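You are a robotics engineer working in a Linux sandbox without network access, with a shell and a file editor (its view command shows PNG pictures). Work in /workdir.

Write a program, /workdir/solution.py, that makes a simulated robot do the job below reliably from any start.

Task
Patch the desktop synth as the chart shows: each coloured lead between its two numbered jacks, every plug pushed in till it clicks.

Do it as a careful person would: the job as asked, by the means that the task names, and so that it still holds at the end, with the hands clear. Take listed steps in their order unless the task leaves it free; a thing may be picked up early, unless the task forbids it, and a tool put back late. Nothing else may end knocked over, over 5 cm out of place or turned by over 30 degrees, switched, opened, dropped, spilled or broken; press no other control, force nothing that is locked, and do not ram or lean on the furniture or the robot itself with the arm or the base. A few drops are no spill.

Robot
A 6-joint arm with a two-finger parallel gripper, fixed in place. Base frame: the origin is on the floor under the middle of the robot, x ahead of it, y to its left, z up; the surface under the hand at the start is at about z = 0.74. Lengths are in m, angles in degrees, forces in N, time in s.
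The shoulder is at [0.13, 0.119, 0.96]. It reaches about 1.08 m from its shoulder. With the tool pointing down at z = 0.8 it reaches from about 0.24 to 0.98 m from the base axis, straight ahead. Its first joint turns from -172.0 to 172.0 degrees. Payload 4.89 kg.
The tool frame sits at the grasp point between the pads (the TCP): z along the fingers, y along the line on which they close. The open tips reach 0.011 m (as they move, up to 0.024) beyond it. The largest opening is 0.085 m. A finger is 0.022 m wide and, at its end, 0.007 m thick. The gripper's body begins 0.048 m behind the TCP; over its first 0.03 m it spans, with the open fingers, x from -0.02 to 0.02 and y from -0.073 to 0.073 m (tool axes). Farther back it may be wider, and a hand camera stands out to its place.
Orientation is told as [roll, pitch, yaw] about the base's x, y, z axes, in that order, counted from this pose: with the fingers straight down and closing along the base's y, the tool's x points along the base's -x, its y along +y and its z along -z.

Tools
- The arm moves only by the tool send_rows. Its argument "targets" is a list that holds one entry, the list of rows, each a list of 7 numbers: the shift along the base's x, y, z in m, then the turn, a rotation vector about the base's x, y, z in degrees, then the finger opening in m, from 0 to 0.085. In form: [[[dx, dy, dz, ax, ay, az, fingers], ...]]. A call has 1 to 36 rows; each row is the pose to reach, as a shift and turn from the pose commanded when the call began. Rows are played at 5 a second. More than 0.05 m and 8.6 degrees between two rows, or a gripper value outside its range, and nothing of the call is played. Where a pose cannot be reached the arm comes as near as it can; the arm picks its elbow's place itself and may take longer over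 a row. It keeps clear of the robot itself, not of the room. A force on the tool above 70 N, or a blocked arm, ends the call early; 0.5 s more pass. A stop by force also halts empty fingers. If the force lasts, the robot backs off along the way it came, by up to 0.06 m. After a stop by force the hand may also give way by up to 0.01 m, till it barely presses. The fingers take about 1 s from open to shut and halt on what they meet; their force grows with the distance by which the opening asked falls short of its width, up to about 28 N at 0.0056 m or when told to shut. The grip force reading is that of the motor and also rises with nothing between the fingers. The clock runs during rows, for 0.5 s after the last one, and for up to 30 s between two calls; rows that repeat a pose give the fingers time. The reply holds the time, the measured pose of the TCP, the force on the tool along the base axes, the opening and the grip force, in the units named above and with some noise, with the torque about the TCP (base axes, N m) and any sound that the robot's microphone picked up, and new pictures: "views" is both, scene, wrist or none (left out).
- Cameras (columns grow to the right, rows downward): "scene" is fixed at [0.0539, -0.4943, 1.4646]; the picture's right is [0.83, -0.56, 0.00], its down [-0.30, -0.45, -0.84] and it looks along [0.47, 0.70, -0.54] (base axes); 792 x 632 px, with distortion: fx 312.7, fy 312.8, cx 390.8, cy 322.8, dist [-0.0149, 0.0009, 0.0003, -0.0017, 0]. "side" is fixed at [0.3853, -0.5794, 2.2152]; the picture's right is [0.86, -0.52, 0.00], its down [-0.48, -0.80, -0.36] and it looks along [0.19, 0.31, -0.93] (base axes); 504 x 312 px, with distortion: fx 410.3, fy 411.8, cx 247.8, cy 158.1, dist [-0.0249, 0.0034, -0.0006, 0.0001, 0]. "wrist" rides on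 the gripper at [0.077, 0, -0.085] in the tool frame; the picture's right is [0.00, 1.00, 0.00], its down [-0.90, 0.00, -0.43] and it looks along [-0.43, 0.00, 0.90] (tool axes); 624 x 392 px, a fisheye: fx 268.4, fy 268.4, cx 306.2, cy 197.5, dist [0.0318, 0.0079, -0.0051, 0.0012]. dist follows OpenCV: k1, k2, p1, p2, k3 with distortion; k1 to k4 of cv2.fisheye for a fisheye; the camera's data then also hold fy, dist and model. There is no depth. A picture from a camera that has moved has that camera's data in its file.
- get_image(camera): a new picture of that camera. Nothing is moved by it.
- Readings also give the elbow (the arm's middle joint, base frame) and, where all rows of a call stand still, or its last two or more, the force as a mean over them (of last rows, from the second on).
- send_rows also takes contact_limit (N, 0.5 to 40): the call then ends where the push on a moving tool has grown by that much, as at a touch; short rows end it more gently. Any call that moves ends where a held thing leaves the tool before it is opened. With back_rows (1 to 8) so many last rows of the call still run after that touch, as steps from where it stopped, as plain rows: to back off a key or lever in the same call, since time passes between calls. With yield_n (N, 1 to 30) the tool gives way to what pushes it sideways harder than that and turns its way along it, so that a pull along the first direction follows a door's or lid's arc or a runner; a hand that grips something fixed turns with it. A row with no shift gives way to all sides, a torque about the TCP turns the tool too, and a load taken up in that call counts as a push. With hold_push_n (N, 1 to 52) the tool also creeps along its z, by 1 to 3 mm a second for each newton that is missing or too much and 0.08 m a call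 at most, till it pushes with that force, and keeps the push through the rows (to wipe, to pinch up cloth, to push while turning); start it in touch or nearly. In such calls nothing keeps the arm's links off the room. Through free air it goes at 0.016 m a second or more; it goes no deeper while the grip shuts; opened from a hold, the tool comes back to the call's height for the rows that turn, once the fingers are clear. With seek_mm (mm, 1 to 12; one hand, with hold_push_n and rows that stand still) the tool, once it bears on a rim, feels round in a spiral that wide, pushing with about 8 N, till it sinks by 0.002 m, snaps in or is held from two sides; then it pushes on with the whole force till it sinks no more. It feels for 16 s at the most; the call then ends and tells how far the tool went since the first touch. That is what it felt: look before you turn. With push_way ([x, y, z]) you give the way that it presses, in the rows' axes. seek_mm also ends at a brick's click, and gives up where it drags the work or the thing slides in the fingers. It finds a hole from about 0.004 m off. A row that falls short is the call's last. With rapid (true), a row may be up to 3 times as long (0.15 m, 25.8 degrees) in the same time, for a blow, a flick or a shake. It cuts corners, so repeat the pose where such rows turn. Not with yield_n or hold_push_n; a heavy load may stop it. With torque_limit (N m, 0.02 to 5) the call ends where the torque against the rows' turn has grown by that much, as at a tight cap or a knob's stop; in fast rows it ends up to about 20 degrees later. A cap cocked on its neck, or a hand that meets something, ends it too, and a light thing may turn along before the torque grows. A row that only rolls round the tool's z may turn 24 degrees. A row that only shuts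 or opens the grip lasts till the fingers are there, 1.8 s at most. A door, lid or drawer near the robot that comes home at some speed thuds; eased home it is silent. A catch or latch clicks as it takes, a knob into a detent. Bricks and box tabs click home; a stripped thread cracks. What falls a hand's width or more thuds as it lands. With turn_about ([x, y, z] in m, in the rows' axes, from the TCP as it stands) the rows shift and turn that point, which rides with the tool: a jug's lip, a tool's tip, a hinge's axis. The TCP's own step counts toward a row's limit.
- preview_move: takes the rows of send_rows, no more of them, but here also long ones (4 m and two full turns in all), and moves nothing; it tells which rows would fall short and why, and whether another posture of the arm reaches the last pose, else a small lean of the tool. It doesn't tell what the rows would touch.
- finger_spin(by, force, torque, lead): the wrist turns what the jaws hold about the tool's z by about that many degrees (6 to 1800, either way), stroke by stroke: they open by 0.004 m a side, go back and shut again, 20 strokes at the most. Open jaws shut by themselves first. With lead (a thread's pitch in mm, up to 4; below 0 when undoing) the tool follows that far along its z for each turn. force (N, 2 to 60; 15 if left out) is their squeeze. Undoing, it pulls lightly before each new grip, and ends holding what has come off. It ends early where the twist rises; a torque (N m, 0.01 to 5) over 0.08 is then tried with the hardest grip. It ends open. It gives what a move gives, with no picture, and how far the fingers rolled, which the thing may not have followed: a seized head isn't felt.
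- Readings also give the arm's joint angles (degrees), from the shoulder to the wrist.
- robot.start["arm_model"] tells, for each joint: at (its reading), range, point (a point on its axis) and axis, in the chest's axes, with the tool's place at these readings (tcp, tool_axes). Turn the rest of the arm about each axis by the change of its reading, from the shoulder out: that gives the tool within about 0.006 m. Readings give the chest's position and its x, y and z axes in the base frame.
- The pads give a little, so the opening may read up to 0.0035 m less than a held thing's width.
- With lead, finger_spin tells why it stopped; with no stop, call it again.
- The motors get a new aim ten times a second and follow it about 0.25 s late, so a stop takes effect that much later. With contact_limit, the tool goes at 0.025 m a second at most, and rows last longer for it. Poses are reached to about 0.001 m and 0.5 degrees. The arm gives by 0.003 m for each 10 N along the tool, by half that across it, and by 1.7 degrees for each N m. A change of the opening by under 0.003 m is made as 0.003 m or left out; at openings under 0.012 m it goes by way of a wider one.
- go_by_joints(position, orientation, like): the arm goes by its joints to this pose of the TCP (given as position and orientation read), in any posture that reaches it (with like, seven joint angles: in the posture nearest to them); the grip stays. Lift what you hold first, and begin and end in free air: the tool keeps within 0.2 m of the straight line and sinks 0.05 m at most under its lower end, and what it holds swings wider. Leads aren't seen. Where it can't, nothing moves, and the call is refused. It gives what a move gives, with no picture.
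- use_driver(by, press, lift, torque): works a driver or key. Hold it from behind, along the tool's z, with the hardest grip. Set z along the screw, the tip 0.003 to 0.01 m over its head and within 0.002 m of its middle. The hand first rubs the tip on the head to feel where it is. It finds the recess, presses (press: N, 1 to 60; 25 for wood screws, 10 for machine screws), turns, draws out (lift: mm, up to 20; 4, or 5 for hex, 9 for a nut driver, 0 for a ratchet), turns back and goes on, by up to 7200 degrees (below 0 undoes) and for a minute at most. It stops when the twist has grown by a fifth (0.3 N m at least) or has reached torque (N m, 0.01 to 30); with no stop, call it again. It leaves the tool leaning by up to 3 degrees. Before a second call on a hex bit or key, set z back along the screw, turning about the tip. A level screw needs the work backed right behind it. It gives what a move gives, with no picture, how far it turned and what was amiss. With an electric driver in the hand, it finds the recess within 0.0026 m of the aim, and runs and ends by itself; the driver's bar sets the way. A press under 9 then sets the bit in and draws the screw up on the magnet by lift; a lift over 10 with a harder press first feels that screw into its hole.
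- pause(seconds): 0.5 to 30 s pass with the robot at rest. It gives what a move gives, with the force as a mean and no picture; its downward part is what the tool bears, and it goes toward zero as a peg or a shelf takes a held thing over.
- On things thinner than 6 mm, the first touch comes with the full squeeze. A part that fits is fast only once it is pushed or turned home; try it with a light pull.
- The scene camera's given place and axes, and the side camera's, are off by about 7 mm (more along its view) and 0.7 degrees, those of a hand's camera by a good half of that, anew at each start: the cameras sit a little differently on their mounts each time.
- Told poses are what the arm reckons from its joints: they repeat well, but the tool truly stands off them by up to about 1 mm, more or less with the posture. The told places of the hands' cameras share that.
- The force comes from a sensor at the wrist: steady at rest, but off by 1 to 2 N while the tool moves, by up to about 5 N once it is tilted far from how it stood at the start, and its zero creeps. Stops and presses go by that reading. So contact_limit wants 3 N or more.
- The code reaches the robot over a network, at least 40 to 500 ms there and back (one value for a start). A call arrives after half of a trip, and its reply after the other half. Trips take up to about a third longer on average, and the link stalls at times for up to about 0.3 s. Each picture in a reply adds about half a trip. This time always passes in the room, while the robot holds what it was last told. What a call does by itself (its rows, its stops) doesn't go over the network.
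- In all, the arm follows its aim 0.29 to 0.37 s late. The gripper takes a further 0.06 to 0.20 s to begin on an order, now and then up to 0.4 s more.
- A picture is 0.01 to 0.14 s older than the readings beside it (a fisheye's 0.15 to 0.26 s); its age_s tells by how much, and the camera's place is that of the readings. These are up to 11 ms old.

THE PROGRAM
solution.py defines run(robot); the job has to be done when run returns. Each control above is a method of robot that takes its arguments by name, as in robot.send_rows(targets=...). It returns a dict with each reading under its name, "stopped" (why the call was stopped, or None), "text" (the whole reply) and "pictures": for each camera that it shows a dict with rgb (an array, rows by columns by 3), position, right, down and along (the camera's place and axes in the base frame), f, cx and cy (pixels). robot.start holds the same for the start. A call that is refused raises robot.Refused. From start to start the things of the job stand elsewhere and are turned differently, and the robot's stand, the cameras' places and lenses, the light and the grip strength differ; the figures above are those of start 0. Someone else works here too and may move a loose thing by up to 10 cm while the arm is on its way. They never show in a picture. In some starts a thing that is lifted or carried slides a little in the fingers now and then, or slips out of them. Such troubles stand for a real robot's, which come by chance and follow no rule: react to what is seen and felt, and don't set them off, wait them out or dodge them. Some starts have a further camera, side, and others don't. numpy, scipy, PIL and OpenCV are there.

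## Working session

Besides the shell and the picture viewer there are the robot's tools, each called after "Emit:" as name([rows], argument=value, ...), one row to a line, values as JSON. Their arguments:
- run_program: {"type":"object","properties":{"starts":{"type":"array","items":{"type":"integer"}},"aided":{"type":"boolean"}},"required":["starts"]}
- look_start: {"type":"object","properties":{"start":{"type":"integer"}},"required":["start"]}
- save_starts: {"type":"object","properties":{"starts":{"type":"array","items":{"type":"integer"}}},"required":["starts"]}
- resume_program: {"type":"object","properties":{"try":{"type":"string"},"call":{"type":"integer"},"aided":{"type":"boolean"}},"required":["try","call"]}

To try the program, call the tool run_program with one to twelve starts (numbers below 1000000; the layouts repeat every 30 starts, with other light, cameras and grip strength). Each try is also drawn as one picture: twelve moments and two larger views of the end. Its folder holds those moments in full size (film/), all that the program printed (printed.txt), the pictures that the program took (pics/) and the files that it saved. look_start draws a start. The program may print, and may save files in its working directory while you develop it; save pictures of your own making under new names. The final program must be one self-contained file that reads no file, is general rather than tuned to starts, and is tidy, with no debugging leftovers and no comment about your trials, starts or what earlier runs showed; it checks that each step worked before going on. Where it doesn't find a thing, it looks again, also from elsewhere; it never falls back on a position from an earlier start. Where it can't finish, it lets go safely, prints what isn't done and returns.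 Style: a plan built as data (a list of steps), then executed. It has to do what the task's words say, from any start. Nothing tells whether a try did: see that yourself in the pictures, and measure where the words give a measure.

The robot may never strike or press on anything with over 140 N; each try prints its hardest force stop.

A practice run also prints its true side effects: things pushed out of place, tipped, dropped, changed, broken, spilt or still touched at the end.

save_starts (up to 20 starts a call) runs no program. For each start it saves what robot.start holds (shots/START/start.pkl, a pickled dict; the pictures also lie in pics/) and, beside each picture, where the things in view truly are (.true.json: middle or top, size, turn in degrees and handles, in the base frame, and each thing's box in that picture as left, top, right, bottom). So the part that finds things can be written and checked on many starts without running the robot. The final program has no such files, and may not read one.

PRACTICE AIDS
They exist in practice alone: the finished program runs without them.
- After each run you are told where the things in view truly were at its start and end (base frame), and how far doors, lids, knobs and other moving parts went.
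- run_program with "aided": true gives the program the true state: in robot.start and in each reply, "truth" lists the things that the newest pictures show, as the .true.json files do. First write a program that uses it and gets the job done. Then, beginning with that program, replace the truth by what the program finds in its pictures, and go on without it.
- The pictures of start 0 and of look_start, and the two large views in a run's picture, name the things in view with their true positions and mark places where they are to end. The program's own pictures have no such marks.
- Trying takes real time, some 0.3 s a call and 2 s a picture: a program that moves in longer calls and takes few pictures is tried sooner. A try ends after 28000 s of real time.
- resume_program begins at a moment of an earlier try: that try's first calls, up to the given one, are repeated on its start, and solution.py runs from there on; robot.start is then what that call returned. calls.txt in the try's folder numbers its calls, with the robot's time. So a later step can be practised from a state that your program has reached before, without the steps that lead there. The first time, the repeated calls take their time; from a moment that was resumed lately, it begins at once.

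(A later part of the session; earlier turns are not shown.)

```bash
cd /workdir && ./lg 016_start37 67 92 200; echo ......; ./lg 016_start37 124 162 180
```

```text
67 pick.look_closer [-83.8 391. 27. ] 33.4 9.9 0.0 F [0.8 0.1 -0.3] w 0.0279 PIC
 seen ['[-83 393 -53] 36 m0.78', '[-74 406 -53] 73 m0.71', '[-154 331 -53] -132 m0.63', '[-153 331 -53] -130 m0.63'] TRUE [([-67, 427, -53], -107, 0), ([-71, 401, -39], -146, 22)]
 take [-83 393 -53] 36 m0.78 [10. 0.]
68 pick.touch_down [-83. 392.8 -3.1] 36.1 9.8 0.0 F [0.2 0.1 0. ] w 0.0279 
69 pick.touch_down cont [-83. 392.4 -46. ] 36.1 9.9 -0.1 F [0.2 -0.1 0. ] w 0.0279 red off [-2.9 -0.3 12.8] yaw -1 rise -22 
70 pick.touch_down cont [-83.3 392.3 -50.9] 36.1 9.9 -0.1 F [0.4 0.5 0.6] w 0.0279 STOP red off [-2.3 -6.1 14.5] yaw -5 rise -18 
71 pick.touch_down [-83.1 392.2 -50.8] 35.6 9.9 -0.1 F [0.4 0.3 -0.2] w 0.0279 red off [-2.3 -5.7 14.4] yaw -5 rise -18 
72 pick.grip [-83. 392.1 -50.1] 35.6 9.9 -0.1 F [0.3 -0.1 1. ] w 0.0129 red off [-2.6 -2.5 16.9] yaw 8 rise -22 
73 pick [-83.3 392.3 -25.5] 35.6 9.9 -0.1 F [0.3 0.1 -1. ] w 0.0129 red off [-2.5 -2.9 16.3] yaw 8 rise -22 
===== lay_out red 1 1
74 lay_out [-74.2 392.9 359.5] 0.1 10.3 0.1 F [0. 0.1 -1.2] w 0.0129 red off [-1.5 -2.4 16.4] yaw 8 rise -22 
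75 lay_out [-74.4 444. 359.7] -60.1 10.2 0.1 F [0.4 -0.2 -0.1] w 0.0129 red off [-1.7 -2.4 17.2] yaw 8 rise -22 
76 lay_out [-75.1 444.4 289.4] -60.1 10.2 0.2 F [-0.1 -0.2 0. ] w 0.0129 red off [-1.7 -2.9 16.5] yaw 8 rise -22 
77 lay_out [-74.7 424. 240. ] -60.0 10.2 0.1 F [0.3 0.1 0. ] w 0.0129 red off [-1.6 -2.2 16.9] yaw 8 rise -22 
78 lay_out [-74.5 204.1 59.5] -60.1 10.2 0.2 F [0. 0.3 0.2] w 0.0129 red off [-2.3 -2. 16.4] yaw 8 rise -22 
===== insert red 1
79 insert [-76.7 204.7 40.7] -0.0 10.2 0.0 F [0. 0.1 -0.2] w 0.0129 red off [-2.6 -3.2 17.2] yaw 8 rise -22 
80 insert.find_hole [-60.6 204.1 -0.2] -0.1 10.2 0.0 F [0.4 0.2 -0.4] w 0.0129 red off [-2.6 -2.4 17.1] yaw 8 rise -22 
81 insert.find_hole cont [-45.1 204.4 0.2] -0.1 10.1 0.0 F [-0.4 0.1 -0.9] w 0.0129 STOP red off [-2.1 -2.4 17.6] yaw 8 rise -22 
82 insert.find_hole [-47.2 204.2 0.5] -0.1 10.2 0.0 F [0.4 -0.2 -0.6] w 0.0129 red off [-1.9 -3.1 17.7] yaw 8 rise -23 
83 insert.find_hole hold,seek,push [-38.2 197.3 5.9] 0.7 10.1 -0.7 F [-7.2 0.9 -1.6] w 0.0129 red off [-3. -3.7 24.7] yaw 14 rise -35 
 hole [-0. -6.2 5.1] above 0.9
84 insert.push_home cont [-12.2 190.3 8.4] -0.0 10.1 -0.6 F [-17.1 3.4 -7.1] w 0.0129 red off [-7.3 -2.5 34.2] yaw 19 rise -63 
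85 insert.push_home cont [-11.6 190.5 8.8] -0.2 10.3 -0.5 F [-25.4 2.8 -4.2] w 0.0129 red off [-7. -2.7 34.9] yaw 20 rise -63 
86 insert.push_home [-7.9 190.4 10. ] -0.5 10.4 -0.7 F [-26. 3.9 -0.9] w 0.0129 red off [-7.7 -2.6 34.7] yaw 19 rise -63 
87 insert.push_home.withdraw.grip [-9.6 190.9 8.5] -0.4 10.4 -0.6 F [0.1 0.1 -0.3] w 0.0221 
88 insert.push_home.withdraw [-11. 189.9 35.8] -0.1 8.9 -0.6 F [-13. -0. -11.] w 0.0218 
===== confirm red 1
89 confirm.inspect [27.2 198.7 129.6] 0.4 -0.1 -0.5 F [0.1 0.3 -0.2] w 0.0218 PIC
 gap 1 -2.2 -0.0 TRUE []
90 confirm.inspect [22.3 250.7 127.3] 0.4 -0.1 0.1 F [0.4 0.4 -0.2] w 0.0218 PIC
 gap 1 0.2 -0.01 TRUE []
91 confirm.inspect [19.3 152. 126. ] -0.1 -0.1 -0.3 F [0. -0.2 -0.2] w 0.0218 PIC
 gap 1 13.9 -0.02 TRUE []
!! SETBACK the red plug is not in jack 1
===== let_go red
===== pick red -1
92 pick.search [-68.1 203.2 125.1] 0.4 -0.2 0.0 F [-0.8 0.3 -0.2] w 0.0275 PIC
 seen ['[-137 426 -53] 132 m0.97', '[-73 181 -53] -87 m0.97', '[-41 279 -38] 42 m0.62'] TRUE [([-150, 440, -52], -49, 0), ([-71, 160, -53], 93, 0)]
......
124 let_go.withdraw [-80.4 -73.4 388.5] -34.7 12.7 -0.1 F [0.5 0.1 -0.3] w 0.0221 
===== pick red -1
125 pick.search [-65.6 -77.6 125.5] -0.2 0.3 0.1 F [0.4 -0.5 -0.4] w 0.0279 PIC
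 seen ['[-41 -58 -53] 68 m0.97', '[-80 -28 -53] 63 m0.97', '[-134 -132 -53] -116 m0.61', '[-134 -131 -53] -116 m0.60', '[-134 -132 -53] -116 m0.60'] TRUE [([-71, -11, -53], 64, 0),
126 pick.look_closer [-80.5 -27.7 27. ] 62.8 9.9 -0.1 F [0.7 -0.2 -0.5] w 0.0279 PIC
 seen ['[-81 -28 -53] 63 m0.97', '[-43 -57 -53] 68 m0.97', '[-42 -57 -53] 68 m0.96', '[-124 -106 -53] -122 m0.64', '[-124 -106 -53] -122 m0.64'] TRUE [([-71, -11, -53], 64, 0), ([-
 take [-81 -28 -53] 63 m0.97 [10. 0.]
127 pick.touch_down [-81. -27.3 -2.6] 63.3 9.9 0.0 F [0.3 -0. -0.4] w 0.0279 
128 pick.touch_down cont [-80.8 -27.5 -45.6] 63.3 9.9 -0.1 F [0.3 0.1 -0.2] w 0.0279 red off [0.5 -1.8 -7.7] yaw 1 rise 0 
129 pick.touch_down cont [-81. -27.1 -53.7] 63.3 9.9 0.0 F [0.4 0.1 0.6] w 0.0279 STOP red off [0.2 -2.2 0.4] yaw 1 rise 0 
130 pick.touch_down [-81. -27.1 -53.7] 63.3 9.9 -0.1 F [0.2 0.3 0.2] w 0.0279 red off [0.2 -2.2 0.4] yaw 1 rise 0 
131 pick.grip [-80.7 -27.8 -52.8] 63.2 10.4 -0.2 F [-0.2 0.5 0.7] w 0.0129 red off [0.2 -0.4 0.6] yaw 0 rise 0 
132 pick [-80.7 -27.9 -28.1] 63.2 10.3 -0.3 F [0. 0.1 -1. ] w 0.0129 red off [0.4 -0.3 -0.1] yaw 0 rise 0 
===== lay_out red 1 -1
133 lay_out [-75.3 -27.8 359.9] 0.1 9.9 0.0 F [0.2 -0.2 -1.2] w 0.0129 red off [0.8 0.2 -0.2] yaw 0 rise 0 
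134 lay_out [-75.4 -36.2 359.5] 60.0 9.9 0.1 F [0.4 0.5 -0.9] w 0.0129 red off [0.1 -0.9 0.2] yaw 0 rise 0 
135 lay_out [-75.1 -36.3 289.8] 60.0 9.9 0.1 F [0.2 0.1 -0.9] w 0.0129 red off [0.1 -0.2 -0.1] yaw -1 rise 0 
136 lay_out [-74.8 -16.4 240.2] 60.0 9.9 0.1 F [0.3 -0. -0.5] w 0.0129 red off [-0. 0.2 0.5] yaw -1 rise 0 
137 lay_out [-74.9 203.9 59.5] 60.0 9.9 0.1 F [0.2 0.1 -0.7] w 0.0129 red off [0. -0.5 0.2] yaw 0 rise 0 
===== insert red 1
138 insert [-77.6 204. 41.1] 0.0 10.0 0.2 F [0.1 -0.1 -0.4] w 0.0129 red off [0.7 -0.3 -0.4] yaw 0 rise 0 
139 insert.find_hole [-61.4 204.3 0. ] 0.0 10.0 0.3 F [0.2 0.1 -0.3] w 0.0129 red off [0.5 -0.3 -0.3] yaw 0 rise 0 
140 insert.find_hole cont [-39.3 204. 0.6] 0.1 10.1 0.3 F [-1.2 1. 0.8] w 0.0129 red off [0.4 0. 0.1] yaw 0 rise 0 
 hole [0. 0.1 0.5] above 0.3
141 insert.push_home cont [-22.3 204.4 0.4] -0.0 9.5 0.0 F [-14.1 1.6 1.5] w 0.0129 red off [0.5 -0.2 0.3] yaw 0 rise 0 
142 insert.push_home cont [-19.4 204.3 0.2] -0.1 9.3 0.0 F [-14.5 0.5 1.9] w 0.0129 red off [-0.4 -0.2 0.2] yaw 0 rise 1 
143 insert.push_home cont [-16.9 204.6 0.1] -0.0 9.3 0.1 F [-14.9 2.1 2.9] w 0.0129 red off [0.1 -0.6 0.3] yaw 0 rise 1 
144 insert.push_home [-16.9 204.6 0. ] -0.0 9.6 0.1 F [-1.3 2.5 -1.9] w 0.0129 red off [0.1 -0.6 0.4] yaw 0 rise 1 
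145 insert.push_home.withdraw.grip [-16.1 203.8 1.1] 0.0 9.9 -0.3 F [-0.6 0.8 -0.8] w 0.0221 red off [-0.7 0.5 -0.4] yaw -1 rise 0 
146 insert.push_home.withdraw [-21.4 203.9 29.9] -0.1 9.9 -0.3 F [0.3 -0.3 -0.7] w 0.0221 
===== confirm red 1
147 confirm.inspect [16.8 204. 124.6] -0.0 0.2 0.1 F [-0.1 0.2 -0. ] w 0.0221 PIC
 gap 1 -4.4 0.94 TRUE [([2, 204, 1], -1, 0)]
148 confirm.regrip [-30.1 203.3 39.4] -0.0 10.1 0.1 F [0.8 -0.3 -0.7] w 0.0221 
149 confirm.regrip cont [-23.1 203.7 -0.5] -0.0 10.1 0.1 F [-0. -0.2 0. ] w 0.0221 red off [6.2 0.7 1.2] yaw -1 rise 0 
150 confirm.regrip.grip [-22.9 204.4 -0.1] -0.0 10.1 0.1 F [-0.1 0.7 -0.1] w 0.0129 red off [6.1 -0.5 0.8] yaw 0 rise 0 
151 confirm [-33.5 204.3 0.4] 0.2 10.0 0.1 F [3. 0.7 -0.5] w 0.0129 red off [5.7 0.1 0.3] yaw 0 rise 0 
152 confirm.push_home cont [-26.2 204.8 -0.5] -0.1 8.7 0.2 F [-20.8 0.6 2.5] w 0.0129 red off [4.4 -0.6 0.9] yaw 0 rise 1 
153 confirm.push_home [-26.2 204.5 -0.4] 0.1 9.6 0.3 F [1.2 3.7 -0.4] w 0.0129 red off [4.4 -0.3 0.8] yaw 0 rise 1 
154 confirm.push_home.withdraw.grip [-26.3 204.1 -0.4] 0.1 9.9 -0.1 F [0.3 0.7 -0.7] w 0.0221 red off [4.5 0.4 1.1] yaw -1 rise 0 
155 confirm.push_home.withdraw [-31.6 204. 29.5] 0.1 10.0 -0.1 F [0.4 -0.1 -1. ] w 0.0221 
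156 confirm.inspect [16.7 203.7 125.1] 0.1 -0.3 0.1 F [0.1 0. -0.1] w 0.0221 PIC
 gap 1 1.0 0.93 TRUE [([-3, 204, 1], -1, 0)]
157 confirm.regrip [-31.1 204.1 39.6] 0.1 10.0 -0.1 F [0.4 -0.3 -0.4] w 0.0221 
158 confirm.regrip cont [-23.9 203.7 -0.1] 0.1 9.9 -0.1 F [-0.1 0.2 0.1] w 0.0221 red off [2.1 0.8 0.8] yaw -1 rise 0 
159 confirm.regrip.grip [-23.9 204.5 -0.2] 0.1 9.9 0.0 F [-0.2 2. 0.4] w 0.0129 red off [2.1 -0.3 0.9] yaw 0 rise 0 
160 confirm [-35. 204.3 -0.4] 0.0 9.9 -0.2 F [0.7 0.2 -0.3] w 0.0129 red off [2.2 -0.6 1.1] yaw 0 rise 0 
161 confirm.push_home cont [-24.5 204.3 -0.4] -0.0 9.3 0.1 F [-17.4 2.4 2.8] w 0.0129 red off [1.7 -0.1 0.8] yaw 0 rise 1 
162 confirm.push_home cont [-21.4 204.4 -0.5] -0.1 9.1 0.1 F [-17.4 2.3 3. ] w 0.0129 red off [1.6 -0.2 0.9] yaw 0 rise 1 
```

```bash
cd /workdir && ./lg 016_start45 24 54 200; echo ......; ./lg 016_start36 80 92 200 | grep -v "seen \[\]"
```

```text
24 let_go.withdraw [-78.7 381.8 388.9] -58.6 10.1 0.1 F [-0.5 -0.4 -0.8] w 0.0221 
===== pick red -1
25 pick.search [-65.9 377.9 125.2] -0.4 -0.0 -0.3 F [0.2 0. -0.4] w 0.0281 PIC
 seen ['[-143 374 -53] 26 m0.96', '[-162 408 -53] 30 m0.94', '[-210 330 -53] -141 m0.72', '[-209 330 -53] -140 m0.72', '[-203 383 -53] -147 m0.69'] TRUE [([-147, 416, -49], 25, 8), ([-127, 381, -52], 
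26 pick.look_closer [-162.7 407. 27.4] 29.8 9.9 -0.2 F [0.3 0.4 -0.3] w 0.0281 PIC
 seen ['[-144 373 -53] 26 m0.97', '[-164 408 -53] 29 m0.96', '[-223 325 -53] -145 m0.64'] TRUE [([-147, 416, -49], 25, 8), ([-127, 381, -52], 26, -3)]
 take [-164 408 -53] 29 m0.96 [10. 0.]
27 pick.touch_down [-163.5 407.7 -3.2] 29.3 10.0 -0.2 F [-0.4 0.1 0.3] w 0.0281 
28 pick.touch_down cont [-163.4 407.8 -45.8] 29.3 10.0 -0.2 F [-0.3 0.2 0.4] w 0.0281 red off [-0.1 0.4 -5.7] yaw -4 rise 8 
29 pick.touch_down cont [-163.2 407.5 -53.3] 29.3 10.0 -0.2 F [-0.7 -0.2 0.9] w 0.0281 STOP red off [-0.2 0.8 1.8] yaw -4 rise 8 
30 pick.touch_down [-163.2 407.5 -53.3] 29.3 10.0 -0.2 F [-0.2 0.2 0.2] w 0.0281 red off [-0.2 0.8 1.8] yaw -4 rise 8 
31 pick.grip [-163.3 407.3 -52.8] 29.3 9.7 0.2 F [-0.3 0.2 0.7] w 0.0129 red off [-0. 0.7 1.3] yaw -3 rise 8 
32 pick [-163.4 407.5 -28. ] 29.3 9.7 0.3 F [-0.8 -0. -0.6] w 0.0129 red off [-0. 0.4 1.5] yaw -3 rise 8 
===== lay_out red 1 -1
33 lay_out [-75.1 407.7 359.8] -0.2 10.2 0.1 F [-0.7 -0. -0.8] w 0.0129 red off [-0.4 1.2 1.6] yaw -3 rise 8 
34 lay_out [-74.9 -35.7 359.7] 60.0 10.1 0.2 F [-0.2 0.9 -0.4] w 0.0129 red off [0.3 0.9 1.7] yaw -4 rise 8 
35 lay_out [-75. -35.7 290.3] 60.0 10.1 0.2 F [-0.1 -0.2 0. ] w 0.0129 red off [0.4 0.8 1.1] yaw -4 rise 8 
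36 lay_out [-74.9 -15.6 240. ] 60.0 10.1 0.2 F [-0.1 0.2 -0.6] w 0.0129 red off [0.2 1. 1.4] yaw -4 rise 8 
37 lay_out [-75.4 204.4 60.3] 60.0 10.1 0.2 F [0.1 0.1 0.2] w 0.0129 red off [-0.1 2. 2.5] yaw -5 rise 10 
===== insert red 1
38 insert [-77.8 204.4 40.2] -0.2 10.1 0.3 F [0.2 0.2 -0.1] w 0.0129 red off [-0.4 1.5 2.6] yaw -3 rise 10 
39 insert.find_hole [-61.4 204.3 -0.1] -0.1 10.1 0.3 F [-0.4 0. -0.4] w 0.0129 red off [-0.8 0.7 1.9] yaw -4 rise 10 
40 insert.find_hole cont [-50.9 204.2 -0.3] -0.1 10.0 0.3 F [-1.6 0.3 -0.9] w 0.0129 STOP red off [-0.2 1.1 1.8] yaw -5 rise 11 
41 insert.find_hole [-52.8 204. 0. ] -0.1 10.3 -0.4 F [-0.4 -0.2 -0.9] w 0.0129 red off [-0.3 1.4 2.5] yaw -5 rise 11 
42 insert.find_hole hold,seek,push [-44.8 207.6 1.3] 0.1 9.5 -0.3 F [-7.7 0.1 -1. ] w 0.0129 red off [-1.5 2.5 2.5] yaw -11 rise 26 
43 insert.find_hole [-54.4 206.4 3.4] -0.0 10.1 -0.4 F [-0.3 -0.3 -1. ] w 0.0129 red off [-0.9 2.6 2.4] yaw -11 rise 26 
44 insert.find_hole [-50.7 205.9 -2.4] -0.0 10.1 -0.4 F [-0.1 -0.1 -0.5] w 0.0129 red off [-1.6 3.1 2.2] yaw -11 rise 26 
45 insert.find_hole cont [-43.8 205.8 -3.9] -0.0 10.0 -0.4 F [-1.5 -0.4 -1.4] w 0.0129 STOP red off [-1.9 3.5 2.8] yaw -12 rise 29 
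46 insert.find_hole [-45. 205.5 -2.9] -0.0 10.3 0.1 F [-0.3 -0.1 -0.7] w 0.0129 red off [-1.8 3.7 2.8] yaw -12 rise 29 
47 insert.find_hole hold,seek,push [-38.5 202.5 -0.4] 0.1 9.9 -1.3 F [-7.3 0.6 -2. ] w 0.0129 STOP in row 6: it sank and bears again, or is held from t red off [-2.4 4.2 2.8] yaw -15 rise 38 
 hole [0. -1.4 -0.4] above -0.0
48 insert.push_home cont [-22.2 203.3 -6.4] 0.1 9.2 -0.2 F [-11.7 0.4 -12.9] w 0.0129 red off [-4.8 3.1 3.4] yaw -20 rise 58 
49 insert.push_home cont [-19.8 203.3 -6.7] 0.1 9.2 0.1 F [-12.2 -0.3 -13.9] w 0.0129 red off [-5.3 3. 3.2] yaw -21 rise 61 
50 insert.push_home cont [-17. 203.3 -7.4] 0.1 9.2 0.2 F [-12.2 -0.7 -16.1] w 0.0129 red off [-5.3 2.6 2.5] yaw -21 rise 64 
51 insert.push_home [-18.7 203.1 -6.5] 0.2 9.1 0.1 F [-3.4 0.7 -14.6] w 0.0129 red off [-5.2 2.9 2.9] yaw -20 rise 62 
52 insert.push_home.withdraw.grip [-20.2 203.4 -8.9] 0.2 8.9 0.2 F [-0.2 -0.1 -0.8] w 0.0221 
53 insert.push_home.withdraw [-21.8 202.6 29.2] 0.1 9.8 -0.2 F [-0.1 -0. -1. ] w 0.0221 
===== confirm red 1
54 confirm.inspect [19.1 203.6 128.8] 0.0 0.5 -0.3 F [0. 0.1 -0.6] w 0.0216 PIC
 gap 1 32.5 0.55 TRUE [([-33, 204, -42], 21, 9)]
......
80 lay_out [-24.8 405.1 359.8] -11.8 10.0 0.1 F [1.2 1.1 2. ] w 0.0 PIC
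!! SETBACK the plug has left the fingers
===== let_go yellow
81 let_go.withdraw.grip [-24.8 405.1 359.8] -11.8 10.0 0.1 F [1.3 1.1 2. ] w 0.0219 
82 let_go.withdraw [-30. 406.6 390. ] -11.8 10.0 0.1 F [0.4 1.1 0.1] w 0.0219 
===== pick yellow -1
83 pick.search [-15.1 400.2 125. ] -0.2 -0.1 0.1 F [0.4 0.2 -0.1] w 0.0281 PIC
 seen ['[-95 464 -53] -100 m0.95', '[-60 449 -53] -103 m0.95'] TRUE [([-65, 431, -52], -101, -3), ([-100, 445, -52], -99, 0)]
84 pick.search [-70.3 330.2 125.4] -0.2 -0.1 0.1 F [0.1 -0.3 0.5] w 0.0281 PIC
 seen ['[-60 451 -53] -103 m0.95', '[-95 465 -53] -100 m0.94', '[-95 465 -53] -100 m0.94'] TRUE [([-65, 431, -52], -101, -3), ([-100, 445, -52], -99, 0)]
85 pick.search [100.1 379.7 125.2] -0.2 -0.1 0.1 F [0.7 0.3 0.6] w 0.0281 PIC
 seen ['[-59 451 -53] -98 m0.91'] TRUE [([-65, 431, -52], -101, -3), ([-100, 445, -52], -99, 0)]
86 pick.search [249.7 360.3 124.7] 0.3 -0.0 -0.3 F [0.6 0.4 0.7] w 0.0281 PIC
87 pick.search [-69.8 0.2 125.2] -0.1 -0.2 0.0 F [-0.3 -0.2 0.2] w 0.0281 PIC
88 pick.search [70.1 0.5 125. ] -0.1 0.1 0.0 F [0.8 0.2 0.7] w 0.0281 PIC
89 pick.search [249.3 -0.2 124.7] -0.2 0.1 0.0 F [0.7 0.1 0.6] w 0.0281 PIC
90 pick.search [-70.2 -300. 125.2] -0.2 0.2 0.0 F [-0.3 -0.2 0.9] w 0.0281 PIC
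91 pick.search [100.3 -350. 124.7] 0.3 -0.1 0.0 F [0.5 0. 0.7] w 0.0281 PIC
92 pick.search [249.7 -320. 125. ] 0.2 2.5 -1.4 F [0.6 0.4 0.9] w 0.0281 PIC
!! SETBACK no yellow plug lies where it can be picked up
===== let_go yellow
===== pick yellow -1
```

```bash
cd /workdir && ls && cat build.sh && wc -l src/*.py && cat src/1_head.py src/2_arm.py
```

```text
__pycache__
base.py
build.sh
cam.py
data.py
exp1.py
fault.py
frames.pkl
lg
lib.py
mont.py
pics
runs
shots
solution.py
src
start0
summ.py
summ.txt
t_cal.py
t_chart.py
t_chart2.py
t_coarse.py
t_coarse2.py
t_col.py
t_gap.py
t_gapview.py
t_loose.py
t_ortho.py
t_plan.py
t_plug.py
t_plug_sum.py
t_reach.py
t_reach2.py
t_top.py
t_white.py
truthf.py
v
v1.png
vis.py
#!/bin/bash
cd /workdir
if [ "$1" = final ]; then cat src/[1-6]_*.py > solution.py; else cat src/[1-6]_*.py src/9_dev.py $2 > solution.py; fi
python3 -m py_compile solution.py && wc -l solution.py
   89 src/1_head.py
  137 src/2_arm.py
  248 src/3_view.py
  119 src/4_plugs.py
   30 src/5_chart.py
  435 src/6_job.py
   82 src/9_dev.py
 1140 total
"""Patch the desktop synth as its chart shows.

Each lead is lifted by one plug and laid out in front of the panel.  That plug is pushed into its
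jack, and the other is then picked off the bench for the second jack.

Places on the bench are told in the synth's frame: the origin is the middle jack, u points into
the panel, v to the left along it and h up.  A hand pose is [x, y, z, yaw, tilt, roll] of the spot
between the fingertips where a plug is held.  Lengths are in metres and angles in degrees.
"""
from collections import Counter
from dataclasses import dataclass, replace
from itertools import product

import cv2
import numpy as np
from scipy.optimize import least_squares, minimize
from scipy.spatial.transform import Rotation

UP = np.array([0.0, 0.0, 1.0])
FINGERS_DOWN = np.diag([-1.0, 1.0, -1.0])

# The synth, its board and the bench.
JACKS = 13
PITCH = 0.034
JACK_RINGS = [(0.0036, 0.1), (0.0079, 0.8), (0.0105, 0.2), (0.0125, 1.0)]  # radius, brightness
BENCH_Z = 0.74
BENCH_H, BOARD_H, TOP_H = -0.060, -0.045, 0.087
SYNTH_U, SYNTH_V = (-0.011, 0.080), (-0.236, 0.236)
BOARD_U, BOARD_V = (-0.040, 0.305), (-0.412, 0.495)
BENCH_U, BENCH_V = (-0.230, 0.320), (-0.470, 0.550)
OBSTACLES = [(SYNTH_U, SYNTH_V, TOP_H), (BOARD_U, BOARD_V, BOARD_H),
             ((0.31, 0.60), (0.06, 0.52), 0.21),  # the chart
             ((-0.40, 0.60), (0.52, 0.90), 0.10),  # the furniture beside the bench
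             ((-0.40, 0.60), (-0.90, -0.48), 0.11)]

# The chart, which stands behind the board and has a row of dots for the jacks.
CHART_ROW = (0.37, 0.29, 0.13)
CHART_PITCH = 0.025
CHART_DOTS = ([(0.0062, 0.0), (0.0100, 1.0)], [(0.0053, 1.0), (0.0068, 0.0), (0.0095, 0.6)])

# A plug, measured along its axis from the spot where it is held.
RADIUS = 0.007
COLLAR, PIN = 0.022, 0.030
BODY_PROFILE = [(-0.036, 0.002), (-0.0145, 0.002), (-0.014, 0.0034), (-0.0075, 0.0034),
                (-0.004, RADIUS), (0.020, RADIUS)]  # place, radius
METAL_PROFILE = [(0.020, RADIUS), (COLLAR, RADIUS), (0.0225, 0.0032), (0.051, 0.0032)]

# Colours, as the logarithms of red and of blue over green; a lead's are told against the wood's.
WOOD = (0.19, -0.35)
HUES = {"red": (1.0, 0.18), "yellow": (0.03, -1.1), "blue": (-0.56, 0.95),
        "green": (-0.97, -0.35), "white": (-0.125, 0.26)}

# The arm and its hand.
SHOULDER = np.array([0.06, 0.0, 0.96])
ARM_OFFSET, WRIST_OFFSET, WRIST_LENGTH = 0.1333, 0.0997, 0.242
ARM_SPAN = (0.151, 0.817)
HOLD_DEPTH = 0.020  # from the TCP to the held plug's axis
HAND_SECTIONS = [(-0.0046, 0.011, 0.021), (0.030, 0.012, 0.028), (0.042, 0.020, 0.047),
                 (0.090, 0.022, 0.066), (0.110, 0.040, 0.052), (0.200, 0.045, 0.045)]  # up, half sizes
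CAMERA_BOX = [(-0.105, -0.065), (-0.020, 0.020), (0.100, 0.140)]
TILT = 10.0  # leaning back keeps the fingers off the knobs
OPEN, AJAR, SHUT = 0.028, 0.022, 0.0


class Setback(Exception):
    """A step did not work out, and the plan has to be made anew."""


def turn(axis, degrees):
    return Rotation.from_euler(axis, degrees, degrees=True).as_matrix()


def wrap(angle, middle=0.0):
    return (angle - middle + 180.0) % 360.0 - 180.0 + middle


def direction(yaw, rise=0.0):
    yaw, rise = np.radians(yaw), np.radians(rise)
    return np.array([np.cos(yaw) * np.cos(rise), np.sin(yaw) * np.cos(rise), np.sin(rise)])


def bearing(vector):
    return np.degrees(np.arctan2(vector[1], vector[0]))


def shifted(pose, shift):
    return np.r_[pose[:3] + shift, pose[3:]]


# ---------------------------------------------------------------- the arm

def hand_axes(pose):
    """The ways ahead, to the left and up along the hand, which rolls about the plug's axis."""
    return turn("ZXY", [pose[3], pose[5], -pose[4]])


def tool_frame(pose):
    """The TCP's place and axes at a hand pose."""
    axes = hand_axes(pose) @ FINGERS_DOWN
    return pose[:3] - HOLD_DEPTH * axes[:, 2], axes


def hand_points():
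    """Points all over the hand, in its own axes."""
    heights, longs, wides = np.transpose(HAND_SECTIONS)
    body = [(x * np.interp(z, heights, longs), y * np.interp(z, heights, wides), z)
            for z in np.union1d(heights, np.arange(0, heights[-1], 0.01))
            for x, y in product((-1, 0, 1), np.linspace(-1, 1, 7))]
    return np.array(body + list(product(*CAMERA_BOX)))


HAND = hand_points()


def posture(pose):
    """The first joint's angle at a hand pose, and how far inside the arm's reach the pose lies."""
    up = hand_axes(pose)[:, 2]
    wrist = pose[:3] + (HOLD_DEPTH + WRIST_LENGTH) * up - SHOULDER
    radius = np.hypot(*wrist[:2])
    swing = bearing(wrist) - np.degrees(np.arcsin(min(ARM_OFFSET / radius, 1)))
    side = direction(swing + 90)
    back = np.cross(up, side)
    span = np.linalg.norm(wrist - ARM_OFFSET * side + WRIST_OFFSET * back / np.linalg.norm(back))
    return swing, min(span - ARM_SPAN[0], ARM_SPAN[1] - span, radius - 1.5 * ARM_OFFSET)


def slack(pose):
    return posture(pose)[1]


def unwound(pose):
    """The pose with its yaw inside the range of the wrist's last joint."""
    swing = posture(pose)[0]
    return np.r_[pose[:3], swing + np.clip(wrap(pose[3] - swing), -165, 165), pose[4:]]


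def leant(pose):
    """The pose with the hand leaning just enough to bring it into reach."""
    lean = np.zeros(6)
    for _ in range(4):
        now = slack(pose + lean)
        if now > 0.0059:
            break
        slope = np.array([slack(pose + lean + nudge) for nudge in np.eye(6)[4:]]) - now
        lean[4:] += (0.006 - now) * slope / (slope @ slope + 1e-9)
        lean *= 35 / max(np.linalg.norm(lean), 35)
    return pose + lean


def steps_between(start, goal, step):
    """The poses, one for each row, that lead from a start to a goal."""
    fine = np.array([start] + [leant(pose) for pose in np.linspace(start, goal, 21)[1:]])
    change = np.diff(fine, axis=0)
    spin = np.linalg.norm(change[:, 3:], axis=1)
    length = np.linalg.norm(change[:, :3], axis=1) + HOLD_DEPTH * np.radians(spin)
    rows = np.r_[0, np.cumsum(np.maximum(length / step, spin / 7) + 1e-9)]
    marks = np.linspace(0, rows[-1], int(np.ceil(rows[-1])) + 1)[1:]
    return list(np.transpose([np.interp(marks, rows, column) for column in fine.T]))


class Arm:
    """Moves the hand through poses and keeps track of the pose last commanded."""

    def __init__(self, robot):
        self.robot = robot
        self.reply = robot.start
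        self.opening = min(robot.start["width"], 0.085)
        self.aim = self.pose
        self.clicks = 0

    @property
    def pose(self):
        rotation = Rotation.from_euler("xyz", self.reply["orientation"], degrees=True)
        yaw, roll, pitch = rotation.as_euler("ZXY", degrees=True)
        joints = self.reply["joint angles"]
        place = self.reply["position"] + HOLD_DEPTH * rotation.apply(-UP)
        return np.r_[place, wrap(yaw, joints[0] - joints[-1]), -pitch, roll]

    @property
    def holds_plug(self):
        return self.opening == SHUT and 0.0105 < self.reply["width"] < 0.0165

    @property
    def holds_something(self):
        return self.opening == SHUT and self.reply["width"] > 0.001

    def rows(self, poses):
        start, start_axes = tool_frame(self.aim)
        rows = []
        for place, axes in map(tool_frame, poses):
            spin = Rotation.from_matrix(axes @ start_axes.T).as_rotvec(degrees=True)
            rows.append([*map(float, place - start), *map(float, spin), float(self.opening)])
        return [rows]

    def move(self, *way, opening=None, step=0.045, ease=1, rest=0, views="none", **options):
        """Go through the poses, and tell whether the hand got to the end unhindered.

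        Averaging over `ease` rows keeps a hanging lead from swinging; `rest` rows stand still.
        """
        if opening is not None:
            self.opening = opening
        poses = [self.aim]
        for goal in way:
            poses += steps_between(poses[-1], goal, step)
        padded = [poses[0]] * (ease - 1) + poses[1:] + [poses[-1]] * (ease - 1 + rest)
        poses = [np.mean(padded[k:k + ease], axis=0) for k in range(len(padded) - ease + 1)]
        while poses:
            count = 1
            while count < min(36, len(poses)) and abs(poses[count][3] - self.aim[3]) < 150:
                count += 1
            part, poses = poses[:count], poses[count:]
            self.reply = self.robot.send_rows(
                targets=self.rows(part), views="none" if poses else views, **options)
            self.clicks += "snap" in str(self.reply.get("heard", ""))
            if self.reply["stopped"] or "out of reach" in self.reply["text"]:
                self.aim = self.pose
                return False
            self.aim = part[-1]
        if rest and not options:
            self.aim = (self.aim + self.pose) / 2
        return True

    def grip(self, opening):
        self.move(self.aim, opening=opening, rest=2)
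```

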